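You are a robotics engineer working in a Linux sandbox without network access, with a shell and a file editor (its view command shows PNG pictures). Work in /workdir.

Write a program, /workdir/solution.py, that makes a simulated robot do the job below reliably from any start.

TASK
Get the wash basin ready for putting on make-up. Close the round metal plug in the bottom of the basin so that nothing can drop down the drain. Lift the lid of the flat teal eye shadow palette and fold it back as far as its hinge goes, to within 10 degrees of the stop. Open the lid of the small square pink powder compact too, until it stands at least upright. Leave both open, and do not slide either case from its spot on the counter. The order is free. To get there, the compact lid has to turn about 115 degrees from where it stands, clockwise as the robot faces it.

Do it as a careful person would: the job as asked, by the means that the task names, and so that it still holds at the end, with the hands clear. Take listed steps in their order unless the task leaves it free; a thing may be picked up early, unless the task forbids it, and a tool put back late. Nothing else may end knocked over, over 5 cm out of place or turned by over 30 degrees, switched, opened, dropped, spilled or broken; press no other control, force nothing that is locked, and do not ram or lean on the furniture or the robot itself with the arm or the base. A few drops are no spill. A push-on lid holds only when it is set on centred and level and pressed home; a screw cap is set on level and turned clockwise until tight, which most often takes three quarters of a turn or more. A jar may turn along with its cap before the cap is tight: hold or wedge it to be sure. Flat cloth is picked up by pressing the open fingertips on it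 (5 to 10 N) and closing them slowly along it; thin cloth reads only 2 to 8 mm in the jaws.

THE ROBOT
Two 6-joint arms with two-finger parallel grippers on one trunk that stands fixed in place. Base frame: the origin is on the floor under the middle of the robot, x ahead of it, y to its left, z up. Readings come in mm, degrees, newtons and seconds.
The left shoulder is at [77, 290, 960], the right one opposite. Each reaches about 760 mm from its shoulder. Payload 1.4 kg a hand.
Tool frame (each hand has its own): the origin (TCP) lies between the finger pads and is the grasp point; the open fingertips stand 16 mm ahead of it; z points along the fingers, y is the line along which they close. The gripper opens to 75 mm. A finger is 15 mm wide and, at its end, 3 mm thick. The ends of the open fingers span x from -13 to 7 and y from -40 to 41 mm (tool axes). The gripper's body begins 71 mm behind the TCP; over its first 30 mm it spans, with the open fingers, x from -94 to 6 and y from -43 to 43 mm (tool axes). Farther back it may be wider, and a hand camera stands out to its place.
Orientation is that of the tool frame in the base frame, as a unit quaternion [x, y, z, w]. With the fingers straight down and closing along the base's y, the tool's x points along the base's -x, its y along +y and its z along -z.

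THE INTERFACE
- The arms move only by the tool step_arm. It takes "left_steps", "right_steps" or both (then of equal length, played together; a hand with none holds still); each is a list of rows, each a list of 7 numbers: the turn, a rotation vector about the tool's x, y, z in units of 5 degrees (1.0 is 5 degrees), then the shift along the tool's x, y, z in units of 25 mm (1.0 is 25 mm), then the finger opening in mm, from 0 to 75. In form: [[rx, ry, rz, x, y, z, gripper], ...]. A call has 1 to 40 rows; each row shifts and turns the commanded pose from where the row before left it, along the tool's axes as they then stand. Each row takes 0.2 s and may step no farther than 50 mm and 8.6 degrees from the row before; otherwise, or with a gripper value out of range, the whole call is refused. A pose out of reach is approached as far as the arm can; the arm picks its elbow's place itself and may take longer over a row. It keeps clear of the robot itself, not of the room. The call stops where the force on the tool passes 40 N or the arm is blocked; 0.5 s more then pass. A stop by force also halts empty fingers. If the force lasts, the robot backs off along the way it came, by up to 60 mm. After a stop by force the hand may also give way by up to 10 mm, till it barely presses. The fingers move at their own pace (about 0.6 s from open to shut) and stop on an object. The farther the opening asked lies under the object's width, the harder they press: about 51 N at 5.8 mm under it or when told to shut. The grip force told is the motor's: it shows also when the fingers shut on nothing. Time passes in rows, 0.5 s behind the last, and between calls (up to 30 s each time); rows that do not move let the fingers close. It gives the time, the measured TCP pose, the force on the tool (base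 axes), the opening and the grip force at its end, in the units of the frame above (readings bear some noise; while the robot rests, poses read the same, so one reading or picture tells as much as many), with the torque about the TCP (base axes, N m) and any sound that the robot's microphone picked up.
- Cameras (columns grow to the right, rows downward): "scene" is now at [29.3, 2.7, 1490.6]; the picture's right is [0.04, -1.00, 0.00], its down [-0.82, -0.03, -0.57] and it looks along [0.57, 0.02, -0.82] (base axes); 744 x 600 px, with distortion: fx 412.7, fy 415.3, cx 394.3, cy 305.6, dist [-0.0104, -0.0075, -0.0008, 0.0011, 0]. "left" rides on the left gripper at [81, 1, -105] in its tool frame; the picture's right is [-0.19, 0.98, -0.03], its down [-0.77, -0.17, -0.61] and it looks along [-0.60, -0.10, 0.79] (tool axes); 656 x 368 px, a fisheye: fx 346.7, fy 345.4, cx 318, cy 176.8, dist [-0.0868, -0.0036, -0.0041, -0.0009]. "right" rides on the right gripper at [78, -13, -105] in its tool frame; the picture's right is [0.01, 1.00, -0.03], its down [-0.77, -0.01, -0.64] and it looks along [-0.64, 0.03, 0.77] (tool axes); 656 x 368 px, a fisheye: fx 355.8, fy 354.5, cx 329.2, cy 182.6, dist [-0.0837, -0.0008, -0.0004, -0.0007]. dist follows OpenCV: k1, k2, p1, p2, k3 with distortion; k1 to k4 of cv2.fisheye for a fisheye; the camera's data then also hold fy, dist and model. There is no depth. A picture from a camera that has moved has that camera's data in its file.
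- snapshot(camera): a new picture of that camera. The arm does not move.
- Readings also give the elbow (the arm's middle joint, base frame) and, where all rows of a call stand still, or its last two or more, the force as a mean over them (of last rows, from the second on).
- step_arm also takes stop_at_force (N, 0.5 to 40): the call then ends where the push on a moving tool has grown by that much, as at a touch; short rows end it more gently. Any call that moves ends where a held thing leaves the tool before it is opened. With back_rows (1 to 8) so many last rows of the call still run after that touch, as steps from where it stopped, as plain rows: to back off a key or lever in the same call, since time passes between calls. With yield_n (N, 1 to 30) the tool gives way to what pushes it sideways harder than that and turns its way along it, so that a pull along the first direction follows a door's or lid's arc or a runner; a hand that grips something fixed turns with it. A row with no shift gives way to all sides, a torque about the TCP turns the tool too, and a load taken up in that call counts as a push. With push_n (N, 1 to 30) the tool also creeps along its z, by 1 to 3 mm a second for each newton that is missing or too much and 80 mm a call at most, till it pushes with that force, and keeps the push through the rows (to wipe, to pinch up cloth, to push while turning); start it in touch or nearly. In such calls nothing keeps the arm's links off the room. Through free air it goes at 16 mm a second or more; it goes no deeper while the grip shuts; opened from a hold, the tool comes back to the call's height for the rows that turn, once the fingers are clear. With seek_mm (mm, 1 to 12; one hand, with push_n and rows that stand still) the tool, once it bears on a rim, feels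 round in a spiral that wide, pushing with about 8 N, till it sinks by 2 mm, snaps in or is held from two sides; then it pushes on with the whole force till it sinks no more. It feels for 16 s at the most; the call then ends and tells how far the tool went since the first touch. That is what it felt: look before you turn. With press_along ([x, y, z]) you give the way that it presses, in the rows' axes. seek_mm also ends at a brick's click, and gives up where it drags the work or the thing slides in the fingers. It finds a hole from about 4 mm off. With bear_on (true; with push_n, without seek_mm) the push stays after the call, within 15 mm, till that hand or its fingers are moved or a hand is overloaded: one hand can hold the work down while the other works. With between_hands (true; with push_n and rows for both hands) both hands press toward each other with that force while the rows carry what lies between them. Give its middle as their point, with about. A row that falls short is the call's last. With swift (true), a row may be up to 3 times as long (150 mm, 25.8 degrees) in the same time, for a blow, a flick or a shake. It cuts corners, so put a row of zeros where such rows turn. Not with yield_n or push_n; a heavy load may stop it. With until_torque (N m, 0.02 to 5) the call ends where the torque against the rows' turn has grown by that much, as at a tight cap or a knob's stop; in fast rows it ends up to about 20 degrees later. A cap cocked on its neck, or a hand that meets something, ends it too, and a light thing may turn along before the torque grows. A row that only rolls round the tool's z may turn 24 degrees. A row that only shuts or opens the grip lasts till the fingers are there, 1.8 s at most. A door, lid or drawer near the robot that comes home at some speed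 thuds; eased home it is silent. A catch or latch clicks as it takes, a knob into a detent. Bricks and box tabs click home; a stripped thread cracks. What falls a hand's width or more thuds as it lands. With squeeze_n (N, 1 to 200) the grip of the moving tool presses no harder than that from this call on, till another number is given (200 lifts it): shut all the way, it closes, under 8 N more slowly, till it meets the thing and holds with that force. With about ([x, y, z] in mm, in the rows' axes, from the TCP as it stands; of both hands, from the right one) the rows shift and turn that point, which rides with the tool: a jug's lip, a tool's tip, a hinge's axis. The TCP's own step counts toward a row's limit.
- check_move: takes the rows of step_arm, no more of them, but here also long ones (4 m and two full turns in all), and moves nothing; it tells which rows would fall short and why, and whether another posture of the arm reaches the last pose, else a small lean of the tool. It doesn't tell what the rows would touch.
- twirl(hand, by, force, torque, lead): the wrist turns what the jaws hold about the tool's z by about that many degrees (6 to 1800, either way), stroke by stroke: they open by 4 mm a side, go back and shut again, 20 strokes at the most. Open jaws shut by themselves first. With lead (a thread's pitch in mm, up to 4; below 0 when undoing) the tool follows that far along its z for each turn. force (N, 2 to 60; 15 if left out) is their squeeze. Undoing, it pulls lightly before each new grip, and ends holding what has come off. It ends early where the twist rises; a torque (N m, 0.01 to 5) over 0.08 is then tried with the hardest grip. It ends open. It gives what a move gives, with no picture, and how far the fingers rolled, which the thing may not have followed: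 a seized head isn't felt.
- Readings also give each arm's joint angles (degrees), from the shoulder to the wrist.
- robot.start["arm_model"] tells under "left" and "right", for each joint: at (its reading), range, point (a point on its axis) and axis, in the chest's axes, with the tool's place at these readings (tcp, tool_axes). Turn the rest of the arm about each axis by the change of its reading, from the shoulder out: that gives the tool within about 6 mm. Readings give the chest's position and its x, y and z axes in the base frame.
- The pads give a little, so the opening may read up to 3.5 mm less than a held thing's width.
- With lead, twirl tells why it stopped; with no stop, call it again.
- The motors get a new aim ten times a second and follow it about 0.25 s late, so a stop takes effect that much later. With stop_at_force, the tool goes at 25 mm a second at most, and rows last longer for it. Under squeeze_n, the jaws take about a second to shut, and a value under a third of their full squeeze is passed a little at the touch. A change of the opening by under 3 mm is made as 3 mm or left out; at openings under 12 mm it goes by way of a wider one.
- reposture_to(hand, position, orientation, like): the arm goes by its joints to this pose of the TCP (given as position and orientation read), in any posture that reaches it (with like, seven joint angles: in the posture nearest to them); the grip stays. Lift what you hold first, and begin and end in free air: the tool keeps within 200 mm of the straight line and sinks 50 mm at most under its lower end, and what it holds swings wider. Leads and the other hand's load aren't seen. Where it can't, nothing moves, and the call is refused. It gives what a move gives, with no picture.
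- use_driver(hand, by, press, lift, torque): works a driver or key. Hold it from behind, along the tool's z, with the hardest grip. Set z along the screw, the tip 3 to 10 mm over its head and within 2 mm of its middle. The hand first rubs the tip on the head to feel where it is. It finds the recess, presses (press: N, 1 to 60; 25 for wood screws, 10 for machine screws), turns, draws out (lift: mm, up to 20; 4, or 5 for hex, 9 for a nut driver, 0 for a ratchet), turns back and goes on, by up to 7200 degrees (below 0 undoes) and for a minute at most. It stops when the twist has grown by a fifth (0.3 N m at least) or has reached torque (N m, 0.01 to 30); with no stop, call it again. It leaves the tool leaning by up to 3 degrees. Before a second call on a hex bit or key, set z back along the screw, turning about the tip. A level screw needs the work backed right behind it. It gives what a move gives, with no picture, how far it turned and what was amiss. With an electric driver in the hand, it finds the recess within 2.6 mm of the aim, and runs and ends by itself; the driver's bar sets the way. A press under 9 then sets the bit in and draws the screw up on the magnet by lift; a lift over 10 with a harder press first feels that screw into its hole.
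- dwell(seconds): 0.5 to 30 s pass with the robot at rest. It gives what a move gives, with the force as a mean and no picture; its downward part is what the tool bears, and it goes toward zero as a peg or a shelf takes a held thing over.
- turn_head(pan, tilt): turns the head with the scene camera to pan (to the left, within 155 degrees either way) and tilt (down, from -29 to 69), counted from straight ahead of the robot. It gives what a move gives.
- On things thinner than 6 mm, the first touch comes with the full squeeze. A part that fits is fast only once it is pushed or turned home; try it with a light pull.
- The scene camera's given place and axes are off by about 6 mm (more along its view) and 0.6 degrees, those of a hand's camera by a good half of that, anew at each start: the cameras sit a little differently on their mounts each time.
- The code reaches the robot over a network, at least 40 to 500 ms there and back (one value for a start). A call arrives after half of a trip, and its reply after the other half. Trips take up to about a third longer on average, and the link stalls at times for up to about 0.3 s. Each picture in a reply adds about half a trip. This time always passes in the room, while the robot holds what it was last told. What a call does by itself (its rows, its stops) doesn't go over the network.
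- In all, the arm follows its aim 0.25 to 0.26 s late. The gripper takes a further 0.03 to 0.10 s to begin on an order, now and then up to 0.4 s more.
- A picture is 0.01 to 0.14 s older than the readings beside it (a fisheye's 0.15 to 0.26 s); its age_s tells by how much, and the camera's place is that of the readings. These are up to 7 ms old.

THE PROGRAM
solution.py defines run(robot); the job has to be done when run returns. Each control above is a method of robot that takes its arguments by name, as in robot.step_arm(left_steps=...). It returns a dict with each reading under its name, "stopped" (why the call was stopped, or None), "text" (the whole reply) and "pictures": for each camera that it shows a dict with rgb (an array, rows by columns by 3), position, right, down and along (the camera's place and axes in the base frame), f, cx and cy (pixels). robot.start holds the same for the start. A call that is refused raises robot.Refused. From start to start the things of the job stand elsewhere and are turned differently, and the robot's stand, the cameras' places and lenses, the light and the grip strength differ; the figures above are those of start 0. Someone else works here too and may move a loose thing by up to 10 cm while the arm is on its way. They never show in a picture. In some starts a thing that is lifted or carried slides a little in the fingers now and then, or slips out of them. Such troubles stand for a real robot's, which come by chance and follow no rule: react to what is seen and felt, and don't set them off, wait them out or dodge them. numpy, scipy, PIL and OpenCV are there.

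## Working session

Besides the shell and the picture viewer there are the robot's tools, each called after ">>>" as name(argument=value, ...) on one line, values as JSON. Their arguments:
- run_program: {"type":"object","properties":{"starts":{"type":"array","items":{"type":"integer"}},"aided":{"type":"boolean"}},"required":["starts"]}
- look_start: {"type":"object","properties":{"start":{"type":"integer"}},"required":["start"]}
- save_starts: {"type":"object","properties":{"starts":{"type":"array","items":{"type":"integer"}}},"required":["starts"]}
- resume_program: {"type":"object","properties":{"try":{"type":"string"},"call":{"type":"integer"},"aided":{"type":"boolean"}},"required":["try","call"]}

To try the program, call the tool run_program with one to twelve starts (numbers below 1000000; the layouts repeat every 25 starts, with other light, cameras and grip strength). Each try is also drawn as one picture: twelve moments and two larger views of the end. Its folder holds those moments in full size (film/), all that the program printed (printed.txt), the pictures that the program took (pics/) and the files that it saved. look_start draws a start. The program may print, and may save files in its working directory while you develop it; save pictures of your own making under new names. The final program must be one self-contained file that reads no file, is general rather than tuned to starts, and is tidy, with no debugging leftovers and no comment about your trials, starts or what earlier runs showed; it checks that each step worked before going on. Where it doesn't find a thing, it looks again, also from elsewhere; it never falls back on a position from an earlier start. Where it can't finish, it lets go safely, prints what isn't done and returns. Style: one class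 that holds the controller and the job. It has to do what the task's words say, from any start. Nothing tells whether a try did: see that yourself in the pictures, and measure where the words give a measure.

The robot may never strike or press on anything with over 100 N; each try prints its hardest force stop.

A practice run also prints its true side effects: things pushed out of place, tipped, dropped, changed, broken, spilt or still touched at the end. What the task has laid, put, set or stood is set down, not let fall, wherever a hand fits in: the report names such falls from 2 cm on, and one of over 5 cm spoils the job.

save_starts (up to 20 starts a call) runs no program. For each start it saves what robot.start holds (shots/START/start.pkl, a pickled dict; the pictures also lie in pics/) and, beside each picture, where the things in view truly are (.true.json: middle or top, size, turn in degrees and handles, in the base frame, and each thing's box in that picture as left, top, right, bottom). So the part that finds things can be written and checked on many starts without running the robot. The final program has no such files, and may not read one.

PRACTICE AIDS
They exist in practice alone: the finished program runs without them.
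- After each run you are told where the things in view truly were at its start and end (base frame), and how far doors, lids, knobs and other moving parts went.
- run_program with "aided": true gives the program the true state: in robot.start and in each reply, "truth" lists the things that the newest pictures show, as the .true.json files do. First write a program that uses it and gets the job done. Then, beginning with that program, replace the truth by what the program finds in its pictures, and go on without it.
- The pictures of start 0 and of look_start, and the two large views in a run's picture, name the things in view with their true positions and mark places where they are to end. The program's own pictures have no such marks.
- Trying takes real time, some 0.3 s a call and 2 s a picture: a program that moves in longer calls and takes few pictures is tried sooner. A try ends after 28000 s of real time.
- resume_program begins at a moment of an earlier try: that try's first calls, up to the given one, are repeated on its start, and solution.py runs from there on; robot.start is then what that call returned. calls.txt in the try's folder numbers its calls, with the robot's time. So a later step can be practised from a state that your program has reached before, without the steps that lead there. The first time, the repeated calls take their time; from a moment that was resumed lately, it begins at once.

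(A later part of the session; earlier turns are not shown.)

>>> run_program(starts=[224,203,204,219,200,210,216,208,213,222,223,205], aided=true)

```text
start 224: the program ran to its end; ended at 557 s after 347 calls; force stops 0; side effects: none; picture: runs/106_start224/film.png
truly, at the start (base frame, mm): basin stopper middle [623.0, -31.0, 706.0], slid to 14.0 (shut 0.0, open 14.0); compact lid middle [766.0, 190.0, 820.0], turned to -0.0 degrees (shut 0.0, open 115.0); compact lid middle [371.0, -82.0, 819.0], turned to -0.0 degrees (shut 0.0, open 115.0); powder compact middle [371.0, -82.0, 809.0], turned 7.0 degrees; soap pump middle [565.0, -241.0, 978.0], slid to -0.0 (shut 0.0, open 12.0); tip-out tray middle [490.0, 127.0, 670.0], turned to -0.0 degrees (shut 0.0, open 40.0); soap bottle middle [563.0, -248.0, 880.0], turned -134.0 degrees; small rubber duck middle [650.0, -251.0, 1064.0], turned -159.0 degrees; bath soap box middle [617.0, -310.0, 1060.0], turned -129.0 degrees
truly, at the end (base frame, mm): basin stopper middle [623.0, -31.0, 692.0], slid to 0.0 (shut 0.0, open 14.0); compact lid middle [725.0, 173.0, 848.0], turned to 115.0 degrees (shut 0.0, open 115.0); compact lid middle [359.0, -38.0, 841.0], turned to 115.0 degrees (shut 0.0, open 115.0); bathroom light switch middle [620.0, 396.0, 1208.0], turned to 50.0 degrees (shut 0.0, open 50.0); fan switch middle [661.0, 363.0, 1199.0], turned to -0.0 degrees (shut 0.0, open 50.0); toothbrush middle [697.0, -243.0, 1135.0], turned -39.0 degrees; bath soap box middle [617.0, -310.0, 1060.0], turned -129.0 degrees; small rubber duck middle [650.0, -251.0, 1064.0], turned -159.0 degrees; soap pump middle [565.0, -241.0, 978.0], slid to -0.0 (shut 0.0, open 12.0)
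truly, parts that move: basin stopper slides from 0 (shut) to 14 (open) mm: 14 at the start, -0 to 14 on the way, 0 at the end; compact lid turns from 0 (shut) to 115 (open) degrees: -0 at the start, -0 to -0 on the way, -0 at the end; compact lid turns from 0 (shut) to 115 (open) degrees: -0 at the start, -0 to -0 on the way, -0 at the end; soap pump slides from 0 (shut) to 12 (open) mm: -0 at the start, -0 to -0 on the way, -0 at the end; tip-out tray turns from 0 (shut) to 40 (open) degrees: -0 at the start, -0 to -0 on the way, -0 at the end; bathroom light switch turns from 0 (shut) to 50 (open) degrees: 50 at the start, 50 to 50 on the way, 50 at the end; fan switch turns from 0 (shut) to 50 (open) degrees: -0 at the start, -0 to -0 on the way, -0 at the end; hot basin tap turns from 0 (shut) to 120 (open) degrees: 0 at the start, 0 to 0 on the way, 0 at the end

start 203: the program ran to its end; ended at 752 s after 400 calls; force stops 0; side effects: none; picture: runs/106_start203/film.png
truly, at the start (base frame, mm): basin stopper middle [691.0, -33.0, 695.0], slid to 14.0 (shut 0.0, open 14.0); compact lid middle [635.0, 243.0, 810.0], turned to -0.0 degrees (shut 0.0, open 115.0); compact lid middle [493.0, -217.0, 809.0], turned to -0.0 degrees (shut 0.0, open 115.0); powder compact middle [494.0, -217.0, 799.0], turned -104.0 degrees; bathroom light switch middle [436.0, 309.0, 1198.0], turned to 50.0 degrees (shut 0.0, open 50.0); fan switch middle [488.0, 307.0, 1188.0], turned to -0.0 degrees (shut 0.0, open 50.0); eye shadow palette middle [636.0, 243.0, 800.0], turned -82.0 degrees; tip-out tray middle [491.0, 15.0, 660.0], turned to -0.0 degrees (shut 0.0, open 40.0)
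truly, at the end (base frame, mm): basin stopper middle [691.0, -33.0, 681.0], slid to 0.0 (shut 0.0, open 14.0); compact lid middle [701.0, 243.0, 837.0], turned to 115.0 degrees (shut 0.0, open 115.0); compact lid middle [530.0, -224.0, 834.0], turned to 102.4 degrees (shut 0.0, open 115.0); bathroom light switch middle [436.0, 309.0, 1198.0], turned to 50.0 degrees (shut 0.0, open 50.0); fan switch middle [488.0, 307.0, 1188.0], turned to -0.0 degrees (shut 0.0, open 50.0)
truly, parts that move: basin stopper slides from 0 (shut) to 14 (open) mm: 14 at the start, -0 to 14 on the way, 0 at the end; compact lid turns from 0 (shut) to 115 (open) degrees: -0 at the start, -0 to -0 on the way, -0 at the end; compact lid turns from 0 (shut) to 115 (open) degrees: -0 at the start, -0 to -0 on the way, -0 at the end; bathroom light switch turns from 0 (shut) to 50 (open) degrees: 50 at the start, 50 to 50 on the way, 50 at the end; fan switch turns from 0 (shut) to 50 (open) degrees: -0 at the start, -0 to -0 on the way, -0 at the end; tip-out tray turns from 0 (shut) to 40 (open) degrees: -0 at the start, -0 to -0 on the way, -0 at the end; hot basin tap turns from 0 (shut) to 120 (open) degrees: 0 at the start, 0 to 0 on the way, 0 at the end; cold basin tap turns from 0 (shut) to 120 (open) degrees: 0 at the start, 0 to 0 on the way, 0 at the end

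start 204: the program ran to its end; ended at 564 s after 329 calls; force stops 0; side effects: none; picture: runs/106_start204/film.png
truly, at the start (base frame, mm): basin stopper middle [586.0, -1.0, 710.0], slid to 14.0 (shut 0.0, open 14.0); compact lid middle [631.0, 307.0, 824.0], turned to -0.0 degrees (shut 0.0, open 115.0); compact lid middle [320.0, -63.0, 822.0], turned to -0.0 degrees (shut 0.0, open 115.0); body lotion pump middle [171.0, -654.0, 954.0], slid to -0.0 (shut 0.0, open 12.0); framed picture middle [230.0, -708.0, 930.0], turned -130.0 degrees; body lotion bottle middle [179.0, -653.0, 849.0], turned -142.0 degrees; sprayer trigger middle [316.0, -438.0, 695.0], turned to -0.0 degrees (shut 0.0, open 9.0); bidet sprayer middle [349.0, -453.0, 674.0], turned 140.0 degrees; flush lever middle [193.0, -456.0, 695.0], turned to -0.0 degrees (shut 0.0, open 32.0); bath soap box middle [573.0, -279.0, 1065.0], turned -130.0 degrees; soap pump middle [527.0, -197.0, 982.0], slid to -0.0 (shut 0.0, open 12.0); powder compact middle [320.0, -62.0, 813.0], turned -5.0 degrees; soap bottle middle [524.0, -204.0, 885.0], turned -150.0 degrees; tip-out tray middle [458.0, 160.0, 675.0], turned to -0.0 degrees (shut 0.0, open 40.0); eye shadow palette middle [631.0, 307.0, 814.0], turned 149.0 degrees; tank lid middle [166.0, -664.0, 748.0], turned 140.0 degrees
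truly, at the end (base frame, mm): basin stopper middle [586.0, -1.0, 696.0], slid to 0.0 (shut 0.0, open 14.0); compact lid middle [605.0, 259.0, 853.0], turned to 114.9 degrees (shut 0.0, open 115.0); compact lid middle [323.0, -25.0, 842.0], turned to 115.0 degrees (shut 0.0, open 115.0); bathroom light switch middle [594.0, 426.0, 1212.0], turned to 50.0 degrees (shut 0.0, open 50.0); fan switch middle [634.0, 392.0, 1203.0], turned to -0.0 degrees (shut 0.0, open 50.0); toothbrush middle [656.0, -214.0, 1140.0], turned -40.0 degrees; bath soap box middle [573.0, -279.0, 1065.0], turned -130.0 degrees; small rubber duck middle [609.0, -221.0, 1068.0], turned -160.0 degrees; right mirror door middle [533.0, -259.0, 1738.0], slid to 0.0 (shut 0.0, open 225.0); soap pump middle [527.0, -197.0, 982.0], slid to -0.0 (shut 0.0, open 12.0)
truly, parts that move: basin stopper slides from 0 (shut) to 14 (open) mm: 14 at the start, -0 to 14 on the way, 0 at the end; compact lid turns from 0 (shut) to 115 (open) degrees: -0 at the start, -0 to -0 on the way, -0 at the end; compact lid turns from 0 (shut) to 115 (open) degrees: -0 at the start, -0 to -0 on the way, -0 at the end; body lotion pump slides from 0 (shut) to 12 (open) mm: -0 at the start, -0 to -0 on the way, -0 at the end; sprayer trigger turns from 0 (shut) to 9 (open) degrees: -0 at the start, -0 to -0 on the way, -0 at the end; flush lever turns from 0 (shut) to 32 (open) degrees: -0 at the start, -0 to -0 on the way, -0 at the end; soap pump slides from 0 (shut) to 12 (open) mm: -0 at the start, -0 to -0 on the way, -0 at the end; tip-out tray turns from 0 (shut) to 40 (open) degrees: -0 at the start, -0 to -0 on the way, -0 at the end

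start 219: the program ran to its end; ended at 501 s after 311 calls; force stops 0; side effects: none; picture: runs/106_start219/film.png
truly, at the start (base frame, mm): basin stopper middle [610.0, -15.0, 696.0], slid to 14.0 (shut 0.0, open 14.0); compact lid middle [673.0, 304.0, 809.0], turned to -0.0 degrees (shut 0.0, open 115.0); compact lid middle [383.0, -98.0, 808.0], turned to -0.0 degrees (shut 0.0, open 115.0); powder compact middle [383.0, -97.0, 799.0], turned 43.0 degrees; soap pump middle [528.0, -220.0, 968.0], slid to -0.0 (shut 0.0, open 12.0); soap bottle middle [525.0, -227.0, 870.0], turned -141.0 degrees; tip-out tray middle [497.0, 157.0, 660.0], turned to -0.0 degrees (shut 0.0, open 40.0); eye shadow palette middle [673.0, 304.0, 799.0], turned 144.0 degrees; bath soap box middle [571.0, -291.0, 1050.0], turned -136.0 degrees; small rubber duck middle [612.0, -237.0, 1054.0], turned -166.0 degrees; cold basin tap middle [657.0, -183.0, 842.0], turned to 0.0 degrees (shut 0.0, open 120.0); fan switch middle [694.0, 372.0, 1189.0], turned to -0.0 degrees (shut 0.0, open 50.0)
truly, at the end (base frame, mm): basin stopper middle [610.0, -15.0, 682.0], slid to -0.0 (shut 0.0, open 14.0); compact lid middle [648.0, 258.0, 837.0], turned to 114.9 degrees (shut 0.0, open 115.0); compact lid middle [352.0, -66.0, 827.0], turned to 114.9 degrees (shut 0.0, open 115.0); toothbrush middle [659.0, -234.0, 1125.0], turned -46.0 degrees; bath soap box middle [571.0, -291.0, 1050.0], turned -136.0 degrees; bathroom light switch middle [658.0, 409.0, 1198.0], turned to 50.0 degrees (shut 0.0, open 50.0); small rubber duck middle [612.0, -237.0, 1054.0], turned -166.0 degrees; fan switch middle [694.0, 372.0, 1189.0], turned to -0.0 degrees (shut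 0.0, open 50.0); right mirror door middle [533.0, -268.0, 1723.0], slid to 0.0 (shut 0.0, open 225.0); soap pump middle [528.0, -220.0, 968.0], slid to -0.0 (shut 0.0, open 12.0)
truly, parts that move: basin stopper slides from 0 (shut) to 14 (open) mm: 14 at the start, -0 to 14 on the way, -0 at the end; compact lid turns from 0 (shut) to 115 (open) degrees: -0 at the start, -0 to -0 on the way, -0 at the end; compact lid turns from 0 (shut) to 115 (open) degrees: -0 at the start, -0 to -0 on the way, 0 at the end; soap pump slides from 0 (shut) to 12 (open) mm: -0 at the start, -0 to -0 on the way, -0 at the end; tip-out tray turns from 0 (shut) to 40 (open) degrees: -0 at the start, -0 to -0 on the way, -0 at the end; cold basin tap turns from 0 (shut) to 120 (open) degrees: 0 at the start, 0 to 0 on the way, 0 at the end; fan switch turns from 0 (shut) to 50 (open) degrees: -0 at the start, -0 to -0 on the way, -0 at the end; body lotion pump slides from 0 (shut) to 12 (open) mm: -0 at the start, -0 to -0 on the way, -0 at the end

start 200: the program ran to its end; ended at 632 s after 386 calls; force stops 0; side effects: none; picture: runs/106_start200/film.png
truly, at the start (base frame, mm): basin stopper middle [588.0, -122.0, 700.0], slid to 14.0 (shut 0.0, open 14.0); compact lid middle [731.0, 101.0, 814.0], turned to -0.0 degrees (shut 0.0, open 115.0); compact lid middle [321.0, -78.0, 814.0], turned to -0.0 degrees (shut 0.0, open 115.0); powder compact middle [321.0, -77.0, 803.0], turned 6.0 degrees; soap pump middle [504.0, -322.0, 972.0], slid to -0.0 (shut 0.0, open 12.0); soap bottle middle [500.0, -328.0, 875.0], turned -155.0 degrees; bath soap box middle [526.0, -393.0, 1054.0], turned -141.0 degrees; small rubber duck middle [571.0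, -343.0, 1058.0], turned -171.0 degrees; tip-out tray middle [490.0, 59.0, 664.0], turned to -0.0 degrees (shut 0.0, open 40.0); cold basin tap middle [621.0, -293.0, 846.0], turned to 0.0 degrees (shut 0.0, open 120.0); toothbrush middle [619.0, -344.0, 1129.0], turned -51.0 degrees; drain lift rod middle [674.0, -271.0, 869.0], slid to -0.0 (shut 0.0, open 20.0); hot basin tap middle [706.0, -223.0, 846.0], turned to 0.0 degrees (shut 0.0, open 120.0)
truly, at the end (base frame, mm): basin stopper middle [588.0, -122.0, 686.0], slid to 0.0 (shut 0.0, open 14.0); compact lid middle [755.0, 50.0, 843.0], turned to 115.0 degrees (shut 0.0, open 115.0); compact lid middle [321.0, -29.0, 836.0], turned to 115.0 degrees (shut 0.0, open 115.0); toothbrush middle [619.0, -344.0, 1129.0], turned -51.0 degrees; bathroom light switch middle [672.0, 297.0, 1202.0], turned to 50.0 degrees (shut 0.0, open 50.0); small rubber duck middle [571.0, -343.0, 1058.0], turned -171.0 degrees; bath soap box middle [526.0, -393.0, 1054.0], turned -141.0 degrees; fan switch middle [705.0, 257.0, 1193.0], turned to -0.0 degrees (shut 0.0, open 50.0); right mirror door middle [490.0, -367.0, 1728.0], slid to 0.0 (shut 0.0, open 225.0); soap pump middle [504.0, -322.0, 972.0], slid to -0.0 (shut 0.0, open 12.0)
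truly, parts that move: basin stopper slides from 0 (shut) to 14 (open) mm: 14 at the start, 0 to 14 on the way, 0 at the end; compact lid turns from 0 (shut) to 115 (open) degrees: -0 at the start, -0 to -0 on the way, -0 at the end; compact lid turns from 0 (shut) to 115 (open) degrees: -0 at the start, -0 to -0 on the way, -0 at the end; soap pump slides from 0 (shut) to 12 (open) mm: -0 at the start, -0 to -0 on the way, -0 at the end; tip-out tray turns from 0 (shut) to 40 (open) degrees: -0 at the start, -0 to -0 on the way, -0 at the end; cold basin tap turns from 0 (shut) to 120 (open) degrees: 0 at the start, 0 to 0 on the way, 0 at the end; drain lift rod slides from 0 (shut) to 20 (open) mm: -0 at the start, -0 to 20 on the way, 20 at the end; hot basin tap turns from 0 (shut) to 120 (open) degrees: 0 at the start, 0 to 0 on the way, 0 at the end

start 210: the program ran to its end; ended at 505 s after 304 calls; force stops 0; side effects: none; picture: runs/106_start210/film.png
truly, at the start (base frame, mm): basin stopper middle [619.0, -71.0, 708.0], slid to 14.0 (shut 0.0, open 14.0); compact lid middle [701.0, 201.0, 820.0], turned to -0.0 degrees (shut 0.0, open 115.0); compact lid middle [364.0, -104.0, 820.0], turned to -0.0 degrees (shut 0.0, open 115.0); powder compact middle [364.0, -104.0, 811.0], turned -133.0 degrees; soap pump middle [589.0, -265.0, 980.0], slid to -0.0 (shut 0.0, open 12.0); soap bottle middle [583.0, -270.0, 882.0], turned -173.0 degrees; bath soap box middle [576.0, -346.0, 1062.0], turned -137.0 degrees; small rubber duck middle [617.0, -292.0, 1066.0], turned -167.0 degrees; tip-out tray middle [508.0, 103.0, 672.0], turned to -0.0 degrees (shut 0.0, open 40.0); cold basin tap middle [663.0, -239.0, 854.0], turned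 to 0.0 degrees (shut 0.0, open 120.0); toothbrush middle [665.0, -290.0, 1137.0], turned -47.0 degrees; drain lift rod middle [715.0, -214.0, 877.0], slid to -0.0 (shut 0.0, open 20.0); eye shadow palette middle [701.0, 201.0, 811.0], turned -164.0 degrees; sprayer trigger middle [303.0, -477.0, 692.0], turned to -0.0 degrees (shut 0.0, open 9.0)
truly, at the end (base frame, mm): basin stopper middle [619.0, -71.0, 694.0], slid to 0.0 (shut 0.0, open 14.0); compact lid middle [721.0, 148.0, 847.0], turned to 115.0 degrees (shut 0.0, open 115.0); compact lid middle [395.0, -135.0, 843.0], turned to 106.0 degrees (shut 0.0, open 115.0); bathroom light switch middle [672.0, 353.0, 1210.0], turned to 50.0 degrees (shut 0.0, open 50.0); fan switch middle [708.0, 315.0, 1201.0], turned to -0.0 degrees (shut 0.0, open 50.0); toothbrush middle [665.0, -290.0, 1137.0], turned -47.0 degrees; bath soap box middle [576.0, -346.0, 1062.0], turned -137.0 degrees; right mirror door middle [538.0, -322.0, 1735.0], slid to 0.0 (shut 0.0, open 225.0); small rubber duck middle [617.0, -292.0, 1066.0], turned -167.0 degrees
truly, parts that move: basin stopper slides from 0 (shut) to 14 (open) mm: 14 at the start, -0 to 14 on the way, 0 at the end; compact lid turns from 0 (shut) to 115 (open) degrees: -0 at the start, -0 to -0 on the way, -0 at the end; compact lid turns from 0 (shut) to 115 (open) degrees: -0 at the start, -0 to -0 on the way, -0 at the end; soap pump slides from 0 (shut) to 12 (open) mm: -0 at the start, -0 to -0 on the way, -0 at the end; tip-out tray turns from 0 (shut) to 40 (open) degrees: -0 at the start, -0 to -0 on the way, -0 at the end; cold basin tap turns from 0 (shut) to 120 (open) degrees: 0 at the start, 0 to 0 on the way, 0 at the end; drain lift rod slides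 from 0 (shut) to 20 (open) mm: -0 at the start, -0 to 20 on the way, 20 at the end; sprayer trigger turns from 0 (shut) to 9 (open) degrees: -0 at the start, -0 to -0 on the way, -0 at the end

start 216: the program ran to its end; ended at 590 s after 342 calls; force stops 0; side effects: none; picture: runs/106_start216/film.png
truly, at the start (base frame, mm): basin stopper middle [576.0, -60.0, 710.0], slid to 14.0 (shut 0.0, open 14.0); compact lid middle [758.0, 151.0, 823.0], turned to -0.0 degrees (shut 0.0, open 115.0); compact lid middle [348.0, -150.0, 822.0], turned to -0.0 degrees (shut 0.0, open 115.0); powder compact middle [348.0, -149.0, 813.0], turned -12.0 degrees; soap pump middle [550.0, -286.0, 981.0], slid to -0.0 (shut 0.0, open 12.0); soap bottle middle [543.0, -287.0, 884.0], turned 152.0 degrees; bath soap box middle [540.0, -336.0, 1064.0], turned -135.0 degrees; small rubber duck middle [580.0, -281.0, 1067.0], turned -165.0 degrees; tip-out tray middle [461.0, 111.0, 674.0], turned to -0.0 degrees (shut 0.0, open 40.0); cold basin tap middle [625.0, -227.0, 856.0], turned to 0.0 degrees (shut 0.0, open 120.0); toothbrush middle [628.0, -278.0, 1139.0], turned -45.0 degrees; drain lift rod middle [676.0, -200.0, 878.0], slid to -0.0 (shut 0.0, open 20.0); sprayer trigger middle [271.0, -473.0, 694.0], turned to -0.0 degrees (shut 0.0, open 9.0); hot basin tap middle [703.0, -149.0, 856.0], turned to 0.0 degrees (shut 0.0, open 120.0); bathroom light switch middle [619.0, 365.0, 1212.0], turned to 50.0 degrees (shut 0.0, open 50.0)
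truly, at the end (base frame, mm): basin stopper middle [576.0, -60.0, 696.0], slid to 0.0 (shut 0.0, open 14.0); compact lid middle [728.0, 112.0, 850.0], turned to 115.0 degrees (shut 0.0, open 115.0); compact lid middle [351.0, -111.0, 842.0], turned to 115.0 degrees (shut 0.0, open 115.0); bathroom light switch middle [619.0, 365.0, 1212.0], turned to 50.0 degrees (shut 0.0, open 50.0); fan switch middle [656.0, 328.0, 1202.0], turned to -0.0 degrees (shut 0.0, open 50.0); toothbrush middle [628.0, -278.0, 1139.0], turned -45.0 degrees; bath soap box middle [540.0, -336.0, 1064.0], turned -135.0 degrees; small rubber duck middle [580.0, -281.0, 1067.0], turned -165.0 degrees; right mirror door middle [502.0, -313.0, 1737.0], slid to 0.0 (shut 0.0, open 225.0)
truly, parts that move: basin stopper slides from 0 (shut) to 14 (open) mm: 14 at the start, -0 to 14 on the way, 0 at the end; compact lid turns from 0 (shut) to 115 (open) degrees: -0 at the start, -0 to -0 on the way, -0 at the end; compact lid turns from 0 (shut) to 115 (open) degrees: -0 at the start, -0 to -0 on the way, -0 at the end; soap pump slides from 0 (shut) to 12 (open) mm: -0 at the start, -0 to -0 on the way, -0 at the end; tip-out tray turns from 0 (shut) to 40 (open) degrees: -0 at the start, -0 to -0 on the way, -0 at the end; cold basin tap turns from 0 (shut) to 120 (open) degrees: 0 at the start, 0 to 0 on the way, 0 at the end; drain lift rod slides from 0 (shut) to 20 (open) mm: -0 at the start, -0 to 20 on the way, 20 at the end; sprayer trigger turns from 0 (shut) to 9 (open) degrees: -0 at the start, -0 to -0 on the way, -0 at the end

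start 208: the program ran to its end; ended at 479 s after 299 calls; force stops 0; side effects: none; picture: runs/106_start208/film.png
truly, at the start (base frame, mm): basin stopper middle [593.0, -1.0, 706.0], slid to 14.0 (shut 0.0, open 14.0); compact lid middle [682.0, 241.0, 819.0], turned to -0.0 degrees (shut 0.0, open 115.0); compact lid middle [432.0, -170.0, 819.0], turned to -0.0 degrees (shut 0.0, open 115.0); powder compact middle [432.0, -170.0, 809.0], turned -41.0 degrees; soap pump middle [557.0, -199.0, 977.0], slid to -0.0 (shut 0.0, open 12.0); soap bottle middle [553.0, -205.0, 880.0], turned -156.0 degrees; tip-out tray middle [460.0, 156.0, 670.0], turned to -0.0 degrees (shut 0.0, open 40.0); bath soap box middle [589.0, -280.0, 1060.0], turned -129.0 degrees; small rubber duck middle [623.0, -220.0, 1063.0], turned -159.0 degrees; cold basin tap middle [661.0, -161.0, 852.0], turned to 0.0 degrees (shut 0.0, open 120.0); eye shadow palette middle [682.0, 240.0, 810.0], turned 26.0 degrees; toothbrush middle [670.0, -212.0, 1135.0], turned -39.0 degrees
truly, at the end (base frame, mm): basin stopper middle [593.0, -1.0, 692.0], slid to -0.0 (shut 0.0, open 14.0); compact lid middle [664.0, 289.0, 843.0], turned to 115.0 degrees (shut 0.0, open 115.0); compact lid middle [462.0, -131.0, 840.0], turned to 115.0 degrees (shut 0.0, open 115.0); toothbrush middle [670.0, -212.0, 1135.0], turned -39.0 degrees; bath soap box middle [589.0, -280.0, 1060.0], turned -129.0 degrees; bathroom light switch middle [588.0, 426.0, 1208.0], turned to 50.0 degrees (shut 0.0, open 50.0); small rubber duck middle [623.0, -220.0, 1063.0], turned -159.0 degrees; fan switch middle [629.0, 393.0, 1199.0], turned to -0.0 degrees (shut 0.0, open 50.0); soap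 pump middle [557.0, -199.0, 977.0], slid to -0.0 (shut 0.0, open 12.0); right mirror door middle [548.0, -261.0, 1733.0], slid to 0.0 (shut 0.0, open 225.0)
truly, parts that move: basin stopper slides from 0 (shut) to 14 (open) mm: 14 at the start, -0 to 14 on the way, -0 at the end; compact lid turns from 0 (shut) to 115 (open) degrees: -0 at the start, -0 to -0 on the way, -0 at the end; compact lid turns from 0 (shut) to 115 (open) degrees: -0 at the start, -0 to -0 on the way, -0 at the end; soap pump slides from 0 (shut) to 12 (open) mm: -0 at the start, -0 to -0 on the way, -0 at the end; tip-out tray turns from 0 (shut) to 40 (open) degrees: -0 at the start, -0 to -0 on the way, -0 at the end; cold basin tap turns from 0 (shut) to 120 (open) degrees: 0 at the start, 0 to 0 on the way, 0 at the end; bathroom light switch turns from 0 (shut) to 50 (open) degrees: 50 at the start, 50 to 50 on the way, 50 at the end; fan switch turns from 0 (shut) to 50 (open) degrees: -0 at the start, -0 to -0 on the way, -0 at the end

start 213: the program ran to its end; ended at 636 s after 344 calls; force stops 0; side effects: none; picture: runs/106_start213/film.png
truly, at the start (base frame, mm): basin stopper middle [592.0, -40.0, 704.0], slid to 14.0 (shut 0.0, open 14.0); compact lid middle [680.0, 248.0, 817.0], turned to -0.0 degrees (shut 0.0, open 115.0); compact lid middle [363.0, -113.0, 816.0], turned to -0.0 degrees (shut 0.0, open 115.0); powder compact middle [364.0, -113.0, 807.0], turned -132.0 degrees; soap pump middle [542.0, -267.0, 976.0], slid to -0.0 (shut 0.0, open 12.0); tip-out tray middle [481.0, 134.0, 668.0], turned to -0.0 degrees (shut 0.0, open 40.0); soap bottle middle [542.0, -275.0, 878.0], turned -123.0 degrees; bath soap box middle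 [550.0, -315.0, 1058.0], turned -137.0 degrees; small rubber duck middle [591.0, -261.0, 1062.0], turned -167.0 degrees; eye shadow palette middle [680.0, 248.0, 807.0], turned 134.0 degrees; cold basin tap middle [637.0, -208.0, 850.0], turned to 0.0 degrees (shut 0.0, open 120.0)
truly, at the end (base frame, mm): basin stopper middle [592.0, -40.0, 690.0], slid to -0.0 (shut 0.0, open 14.0); compact lid middle [639.0, 210.0, 845.0], turned to 114.7 degrees (shut 0.0, open 115.0); compact lid middle [397.0, -143.0, 837.0], turned to 115.0 degrees (shut 0.0, open 115.0); bathroom light switch middle [645.0, 384.0, 1206.0], turned to 50.0 degrees (shut 0.0, open 50.0); fan switch middle [681.0, 346.0, 1197.0], turned to -0.0 degrees (shut 0.0, open 50.0); right mirror door middle [512.0, -291.0, 1731.0], slid to 0.0 (shut 0.0, open 225.0); toothbrush middle [638.0, -259.0, 1133.0], turned -47.0 degrees; bath soap box middle [550.0, -315.0, 1058.0], turned -137.0 degrees; small rubber duck middle [591.0, -261.0, 1062.0], turned -167.0 degrees
truly, parts that move: basin stopper slides from 0 (shut) to 14 (open) mm: 14 at the start, -0 to 14 on the way, -0 at the end; compact lid turns from 0 (shut) to 115 (open) degrees: -0 at the start, -0 to -0 on the way, -0 at the end; compact lid turns from 0 (shut) to 115 (open) degrees: -0 at the start, -0 to 86 on the way, 86 at the end; soap pump slides from 0 (shut) to 12 (open) mm: -0 at the start, -0 to -0 on the way, -0 at the end; tip-out tray turns from 0 (shut) to 40 (open) degrees: -0 at the start, -0 to -0 on the way, -0 at the end; cold basin tap turns from 0 (shut) to 120 (open) degrees: 0 at the start, 0 to 0 on the way, 0 at the end; bathroom light switch turns from 0 (shut) to 50 (open) degrees: 50 at the start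, 50 to 50 on the way, 50 at the end; fan switch turns from 0 (shut) to 50 (open) degrees: -0 at the start, -0 to -0 on the way, -0 at the end

start 222: the program ran to its end; ended at 586 s after 334 calls; force stops 0; side effects: none; picture: runs/106_start222/film.png
truly, at the start (base frame, mm): basin stopper middle [503.0, 380.0, 700.0], slid to 14.0 (shut 0.0, open 14.0); compact lid middle [483.0, 661.0, 813.0], turned to -0.0 degrees (shut 0.0, open 115.0); compact lid middle [385.0, 144.0, 813.0], turned to -0.0 degrees (shut 0.0, open 115.0); powder compact middle [386.0, 143.0, 803.0], turned -124.0 degrees; tip-out tray middle [303.0, 427.0, 664.0], turned to -0.0 degrees (shut 0.0, open 40.0); soap pump middle [628.0, 188.0, 971.0], slid to -0.0 (shut 0.0, open 12.0); small rubber duck middle [657.0, 221.0, 1057.0], turned -122.0 degrees; cold basin tap middle [653.0, 291.0, 846.0], turned to 0.0 degrees (shut 0.0, open 120.0); hot basin tap middle [657.0, 401.0, 846.0], turned to 0.0 degrees (shut 0.0, open 120.0); soap bottle middle [634.0, 185.0, 874.0], turned -58.0 degrees; drain lift rod middle [672.0, 346.0, 868.0], slid to -0.0 (shut 0.0, open 20.0); bath soap box middle [666.0, 154.0, 1054.0], turned -92.0 degrees; toothbrush middle [690.0, 256.0, 1129.0], turned -2.0 degrees; eye shadow palette middle [483.0, 661.0, 803.0], turned -171.0 degrees; fan switch middle [297.0, 718.0, 1192.0], turned to -0.0 degrees (shut 0.0, open 50.0); flush lever middle [476.0, -220.0, 684.0], turned to -0.0 degrees (shut 0.0, open 32.0)
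truly, at the end (base frame, mm): basin stopper middle [503.0, 380.0, 686.0], slid to 0.0 (shut 0.0, open 14.0); compact lid middle [498.0, 608.0, 841.0], turned to 114.9 degrees (shut 0.0, open 115.0); compact lid middle [425.0, 117.0, 834.0], turned to 114.9 degrees (shut 0.0, open 115.0); toothbrush middle [690.0, 256.0, 1129.0], turned -2.0 degrees; small rubber duck middle [657.0, 221.0, 1057.0], turned -122.0 degrees; bath soap box middle [666.0, 154.0, 1054.0], turned -92.0 degrees
truly, parts that move: basin stopper slides from 0 (shut) to 14 (open) mm: 14 at the start, -0 to 14 on the way, 0 at the end; compact lid turns from 0 (shut) to 115 (open) degrees: -0 at the start, -0 to -0 on the way, -0 at the end; compact lid turns from 0 (shut) to 115 (open) degrees: -0 at the start, -0 to -0 on the way, -0 at the end; tip-out tray turns from 0 (shut) to 40 (open) degrees: -0 at the start, -0 to -0 on the way, -0 at the end; soap pump slides from 0 (shut) to 12 (open) mm: -0 at the start, -0 to -0 on the way, -0 at the end; cold basin tap turns from 0 (shut) to 120 (open) degrees: 0 at the start, 0 to 0 on the way, 0 at the end; hot basin tap turns from 0 (shut) to 120 (open) degrees: 0 at the start, 0 to 0 on the way, 0 at the end; drain lift rod slides from 0 (shut) to 20 (open) mm: -0 at the start, -0 to 20 on the way, 20 at the end

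start 223: the program ran to its end; ended at 1091 s after 697 calls; force stops 0; side effects: palette tipped; palette on the floor; palette was pushed out of place; palette was dropped, not set down; picture: runs/106_start223/film.png
truly, at the start (base frame, mm): basin stopper middle [700.0, 42.0, 709.0], slid to 14.0 (shut 0.0, open 14.0); compact lid middle [638.0, 289.0, 824.0], turned to -0.0 degrees (shut 0.0, open 115.0); compact lid middle [705.0, -204.0, 821.0], turned to -0.0 degrees (shut 0.0, open 115.0); bathroom light switch middle [456.0, 392.0, 1211.0], turned to 50.0 degrees (shut 0.0, open 50.0); fan switch middle [508.0, 388.0, 1201.0], turned to -0.0 degrees (shut 0.0, open 50.0); tip-out tray middle [501.0, 97.0, 673.0], turned to -0.0 degrees (shut 0.0, open 40.0); eye shadow palette middle [638.0, 289.0, 814.0], turned -72.0 degrees; powder compact middle [705.0, -204.0, 812.0], turned -18.0 degrees
truly, at the end (base frame, mm): basin stopper middle [700.0, 42.0, 695.0], slid to 0.0 (shut 0.0, open 14.0); compact lid middle [724.0, -167.0, 843.0], turned to 113.2 degrees (shut 0.0, open 115.0); bathroom light switch middle [456.0, 392.0, 1211.0], turned to 50.0 degrees (shut 0.0, open 50.0); fan switch middle [508.0, 388.0, 1201.0], turned to -0.0 degrees (shut 0.0, open 50.0)
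truly, parts that move: basin stopper slides from 0 (shut) to 14 (open) mm: 14 at the start, -0 to 14 on the way, 0 at the end; compact lid turns from 0 (shut) to 115 (open) degrees: -0 at the start, -0 to -0 on the way, -0 at the end; compact lid turns from 0 (shut) to 115 (open) degrees: -0 at the start, -0 to -0 on the way, -0 at the end; bathroom light switch turns from 0 (shut) to 50 (open) degrees: 50 at the start, 50 to 50 on the way, 50 at the end; fan switch turns from 0 (shut) to 50 (open) degrees: -0 at the start, -0 to -0 on the way, -0 at the end; tip-out tray turns from 0 (shut) to 40 (open) degrees: -0 at the start, -0 to -0 on the way, -0 at the end; compact lid turns from 0 (shut) to 115 (open) degrees: -0 at the start, -0 to 113.2 on the way, 113.2 at the end; hot basin tap turns from 0 (shut) to 120 (open) degrees: 0 at the start, 0 to 0 on the way, 0 at the end

start 205: the program ran to its end; ended at 684 s after 336 calls; force stops 0; side effects: none; picture: runs/106_start205/film.png
truly, at the start (base frame, mm): basin stopper middle [613.0, -42.0, 701.0], slid to 14.0 (shut 0.0, open 14.0); compact lid middle [751.0, 192.0, 816.0], turned to -0.0 degrees (shut 0.0, open 115.0); compact lid middle [317.0, -76.0, 814.0], turned to -0.0 degrees (shut 0.0, open 115.0); powder compact middle [318.0, -75.0, 805.0], turned -54.0 degrees; soap pump middle [585.0, -295.0, 973.0], slid to -0.0 (shut 0.0, open 12.0); soap bottle middle [579.0, -300.0, 876.0], turned -169.0 degrees; bath soap box middle [588.0, -319.0, 1056.0], turned -133.0 degrees; small rubber duck middle [626.0, -263.0, 1059.0], turned -163.0 degrees; cold basin tap middle [668.0, -207.0, 847.0], turned to 0.0 degrees (shut 0.0, open 120.0); toothbrush middle [673.0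, -258.0, 1131.0], turned -43.0 degrees; tip-out tray middle [492.0, 125.0, 666.0], turned to -0.0 degrees (shut 0.0, open 40.0)
truly, at the end (base frame, mm): basin stopper middle [613.0, -42.0, 687.0], slid to 0.0 (shut 0.0, open 14.0); compact lid middle [791.0, 171.0, 844.0], turned to 113.6 degrees (shut 0.0, open 115.0); compact lid middle [356.0, -47.0, 836.0], turned to 114.9 degrees (shut 0.0, open 115.0); bathroom light switch middle [640.0, 385.0, 1204.0], turned to 50.0 degrees (shut 0.0, open 50.0); toothbrush middle [673.0, -258.0, 1131.0], turned -43.0 degrees; fan switch middle [678.0, 349.0, 1194.0], turned to -0.0 degrees (shut 0.0, open 50.0); bath soap box middle [588.0, -319.0, 1056.0], turned -133.0 degrees; small rubber duck middle [626.0, -263.0, 1059.0], turned -163.0 degrees; right mirror door middle [549.0, -297.0, 1729.0], slid to 0.0 (shut 0.0, open 225.0)
truly, parts that move: basin stopper slides from 0 (shut) to 14 (open) mm: 14 at the start, -0 to 14 on the way, 0 at the end; compact lid turns from 0 (shut) to 115 (open) degrees: -0 at the start, -0 to -0 on the way, -0 at the end; compact lid turns from 0 (shut) to 115 (open) degrees: -0 at the start, -0 to -0 on the way, -0 at the end; soap pump slides from 0 (shut) to 12 (open) mm: -0 at the start, -0 to -0 on the way, -0 at the end; cold basin tap turns from 0 (shut) to 120 (open) degrees: 0 at the start, 0 to 0 on the way, 0 at the end; tip-out tray turns from 0 (shut) to 40 (open) degrees: -0 at the start, -0 to -0 on the way, -0 at the end; bathroom light switch turns from 0 (shut) to 50 (open) degrees: 50 at the start, 50 to 50 on the way, 50 at the end; fan switch turns from 0 (shut) to 50 (open) degrees: -0 at the start, -0 to -0 on the way, -0 at the end
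```

```bash
cd /workdir && dev/tr 106 all | grep -v "^ROOM\|^PRESS\|^DROP\|^DOWN\|^MARK\|^TAKE\|^[0-9]* [lrs] sup" | cut -c1-170
```

```text
== runs/106_start200 386 631.9 s step_arm
SETTING (0, 5, 1) 119 24
CHECK compact sup 0.76 [5. 2.] -1.0  true 115 off [3. 4. 1.] yaw -2 0
SEEN compact lid 114 [4. 2.] -1.0 true 115 off [3. 3. 0.] yaw -1
SETTING (0, 55, -1) 53 -18
CHECK palette sup 0.43 [12.  2.] 2.0 fix true 52 off [12. -1.  0.] yaw 0 0
SEEN palette lid 51 [-9. -1.] -3.0 true 52 off [-8. -2.  0.] yaw -3
SPREAD
  WAY [ 0.   5.9 18.7] [ 81.9 -32.1 -47.6] [  0.  -61.3  41.4] score 11
SEEN palette lid 116 [ 4. -2.] -4.0 true 115 off [ 3. -3.  0.] yaw -4
== runs/106_start203 400 752.1 s step_arm
SETTING (0, 55, 1) 103 13
CHECK compact sup 0.89 [13.  4.] -0.0 fix true 104 off [12.  5.  2.] yaw -1 0
SEEN compact lid 102 [-1.  3.] -1.0 true 102 off [-1.  3.  0.] yaw -1
AT [0. 0.] 0.0 true -0 off [0. 0. 0.] yaw 0
AT [0. 0.] 0.0 true -0 off [0. 0. 0.] yaw 0
  PLAN -44 cost 56 [20. 36.] to [22.  6.] -15.0
AT [29.  1.] -17.0 true -0 off [27.  2.  1.] yaw -17
  PLAN -29.0 cost 22 [-36. -35.] to [1. 5.] -46.0
AT [-6. -1.] -25.0 true -0 off [-7.  0.  1.] yaw -25
  PLAN -19.0 cost 23 [-53. -35.] to [-20.   6.] -44.0
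SETTING (0, 25, 1) 45 -22
CHECK palette sup 0.17 [ 6. -3.] 2.0  true 42 off [ 9. -5.  1.] yaw -1 0
SEEN palette lid 39 [9. 0.] 0.0 true 42 off [ 9. -5.  1.] yaw -1
SPREAD
  WAY [-27.3 -12.4  16.3] [ 17.4 -70.8 -68.4] [  0.  -49.7  51.5] score -3
SEEN palette lid 112 [13. -0.] -2.0 true 115 off [12. -5.  1.] yaw -3
== runs/106_start204 329 563.8 s step_arm
SETTING (0, 5, 1) 119 24
CHECK compact sup 0.75 [-1. -3.] -1.0  true 115 off [-2. -3.  0.] yaw -1 0
SEEN compact lid 116 [-1. -4.] -1.0 true 115 off [-2. -3.  0.] yaw -1
SETTING (0, 10, -1) 119 24
CHECK palette sup 0.05 [7. 2.] 0.0  true 115 off [ 3. -1.  0.] yaw -0 0
SEEN palette lid 117 [5. 3.] 2.0 true 115 off [ 5. -0.  0.] yaw -1
== runs/106_start205 336 683.7 s step_arm
SETTING (0, -15, 1) 119 24
CHECK compact sup 0.93 [3. 4.] -0.0  true 115 off [2. 4. 1.] yaw -0 0
SEEN compact lid 114 [2. 3.] -1.0 true 115 off [2. 3. 0.] yaw -1
SETTING (0, 10, -1) 45 -56
CHECK palette sup 0.42 [ -2. -21.] 2.0 fix true 43 off [ -2. -22.   1.] yaw -1 0
SEEN palette lid 47 [-6. -1.] -0.0 true 46 off [-19. -15.   0.] yaw -2
SPREAD
  WAY [-27.5 -29.8  17.1] [ 34.2 -78.8 -51.2] [  0.  -33.3  51.2] score -50
SEEN palette lid 113 [-1. -3.] 2.0 true 114 off [-14. -16.   0.] yaw 2
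== runs/106_start208 299 478.5 s step_arm
SETTING (0, -40, 1) 119 21
CHECK compact sup 0.80 [3. 5.] 1.0  true 115 off [3. 7. 0.] yaw 1 0
SEEN compact lid 114 [2. 5.] 1.0 true 115 off [3. 5. 0.] yaw 2
SETTING (0, -55, 1) 119 18
CHECK palette sup 0.73 [4. 3.] 1.0  true 115 off [4. 3. 1.] yaw 1 0
SEEN palette lid 116 [4. 3.] 2.0 true 115 off [4. 3. 0.] yaw 2
== runs/106_start210 304 505.4 s step_arm
SETTING (0, 5, -1) 103 18
CHECK compact sup 0.82 [ 3. -5.] 1.0  true 106 off [ 3. -4.  0.] yaw 0 0
SEEN compact lid 105 [ 3. -5.] 1.0 true 106 off [ 3. -4.  0.] yaw 0
SETTING (np.float64(-52.623612433481625), 60, -1) 119 -4
CHECK palette sup 0.10 [19. -3.] -6.0  true 115 off [ 6. -3.  1.] yaw -1 0
SEEN palette lid 116 [ 8. -2.] -0.0 true 115 off [ 6. -4.  0.] yaw 0
== runs/106_start213 344 635.8 s step_arm
SETTING (0, 0, -1) 88 -5
CHECK compact sup 0.88 [4. 0.] 3.0  true 86 off [ 3. -0.  2.] yaw 0 0
SEEN compact lid 84 [ 3. -0.] 0.0 true 86 off [4. 0. 0.] yaw 0
SPREAD
  WAY [ 0.  16.3 15.8] [-17.4 -55.1 -81.6] [  0.  -59.   39.8] score 24
SEEN compact lid 114 [ 3. -1.] -3.0 true 115 off [ 4. -1.  0.] yaw -3
SETTING (0, 20, -1) 119 23
CHECK palette sup 0.28 [ -9. -11.] 1.0  true 115 off [-1.  0.  6.] yaw 0 0
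SEEN palette lid 117 [0. 1.] 2.0 true 115 off [-2. -1.  0.] yaw -0
== runs/106_start216 342 589.8 s step_arm
SETTING (0, 0, 1) 119 25
CHECK compact sup 0.75 [-6. -2.] -0.0  true 115 off [-6. -2.  0.] yaw -1 0
SEEN compact lid 116 [-6. -3.] -0.0 true 115 off [-6. -3.  0.] yaw -1
AT [0. 0.] 0.0 true -0 off [0. 0. 0.] yaw 0
  PLAN 14 cost 47 [-52.  35.] to [ -6. -10.] 14.0
AT [ 1. -0.] 4.0 true -0 off [-1. -1.  1.] yaw 4
  PLAN 14.0 cost 40 [-36.  35.] to [ -8. -11.] 18.0
SETTING (0, 50, -1) 119 20
CHECK palette sup 0.04 [-1. -9.] 12.0  true 115 off [ 2.  4. -1.] yaw 2 0
SEEN palette lid 117 [5. 8.] 4.0 true 115 off [ 2.  4. -1.] yaw 2
== runs/106_start219 311 500.6 s step_arm
SETTING (0, 5, 1) 119 24
CHECK compact sup 0.75 [ 1. -8.] -1.0 fix true 115 off [ 1. -8.  0.] yaw -1 0
SEEN compact lid 115 [-3.  2.] 1.0 true 115 off [-3.  2.  0.] yaw 1
SETTING (0, 15, -1) 119 24
CHECK palette sup 0.07 [ 4. -6.] -3.0  true 115 off [ 7. -2.  0.] yaw -1 0
SEEN palette lid 117 [9. 0.] 2.0 true 115 off [ 7. -2.  0.] yaw -1
== runs/106_start222 334 586.0 s step_arm
65 TEXT right hand out of reach, approached as far as the arm can: row 3 (row 3: the arm can't take that pose from this posture; short by 10.0 mm and 0.0 degr
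SETTING (0, 30, -1) 119 22
CHECK compact sup 0.84 [ 2. -1.] 1.0  true 115 off [ 3. -1.  1.] yaw 1 0
SEEN compact lid 117 [ 2. -1.] 0.0 true 115 off [ 3. -1.  0.] yaw 0
SETTING (0, 10, -1) 119 24
Trying again, as the lid doesn't stand as expected.
CHECK palette sup 0.00 [ 18. -13.] 11.0  true 115 off [7. 0. 2.] yaw -1 0
SEEN palette lid 117 [6. 4.] 2.0 true 115 off [7. 1. 0.] yaw -1
== runs/106_start223 697 1091.1 s step_arm
SETTING (0, -55, 1) 75 -12
CHECK compact sup 0.44 [ 2. -4.] -5.0  true 75 off [ 3. -3.  0.] yaw -2 0
SEEN compact lid 75 [ 3. -4.] -0.0 true 75 off [ 3. -3.  0.] yaw -2
SPREAD
  WAY [ 0.  16.4 18.9] [-70.7 -39.5 -58.6] [  0.  -61.3  41.4] score 20
SEEN compact lid 114 [ 3. -4.] -1.0 true 113 off [ 4. -3.  0.] yaw -2
SETTING (0, 10, 1) 53 -19
Trying again, as the right fingers don't get round the palette.
Trying again, as the right fingers don't get round the palette.
Trying again, as the right fingers don't get round the palette.
597 TEXT heard: thud
598 TEXT heard: thud
Trying again, as the left camera has lost the palette.
Trying again, as the left camera has lost the palette.
Trying again: opening the palette, as the left camera has lost the palette.
Trying again: opening the palette, as the palette is nowhere to be seen.
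Not done: opening the palette, as the palette is nowhere to be seen.
Trying again: putting the shut palette straight, as the palette is nowhere to be seen.
Trying again: putting the shut palette straight, as the palette is nowhere to be seen.
Not done: putting the shut palette straight, as the palette is nowhere to be seen.
== runs/106_start224 347 557.3 s step_arm
SETTING (0, 0, 1) 119 25
CHECK compact sup 0.74 [-7. -1.] -0.0  true 115 off [-8. -1.  0.] yaw -1 0
SEEN compact lid 114 [-8. -2.] -1.0 true 115 off [-8. -2.  0.] yaw -1
SETTING (0, 35, -1) 119 9
Trying again, as the right hand has missed the palette.
CHECK palette sup 0.05 [12.  1.] -0.0  true 115 off [ 8. -4.  1.] yaw 0 0
SEEN palette lid 117 [ 7. -3.] -1.0 true 115 off [ 8. -4.  0.] yaw 0
```

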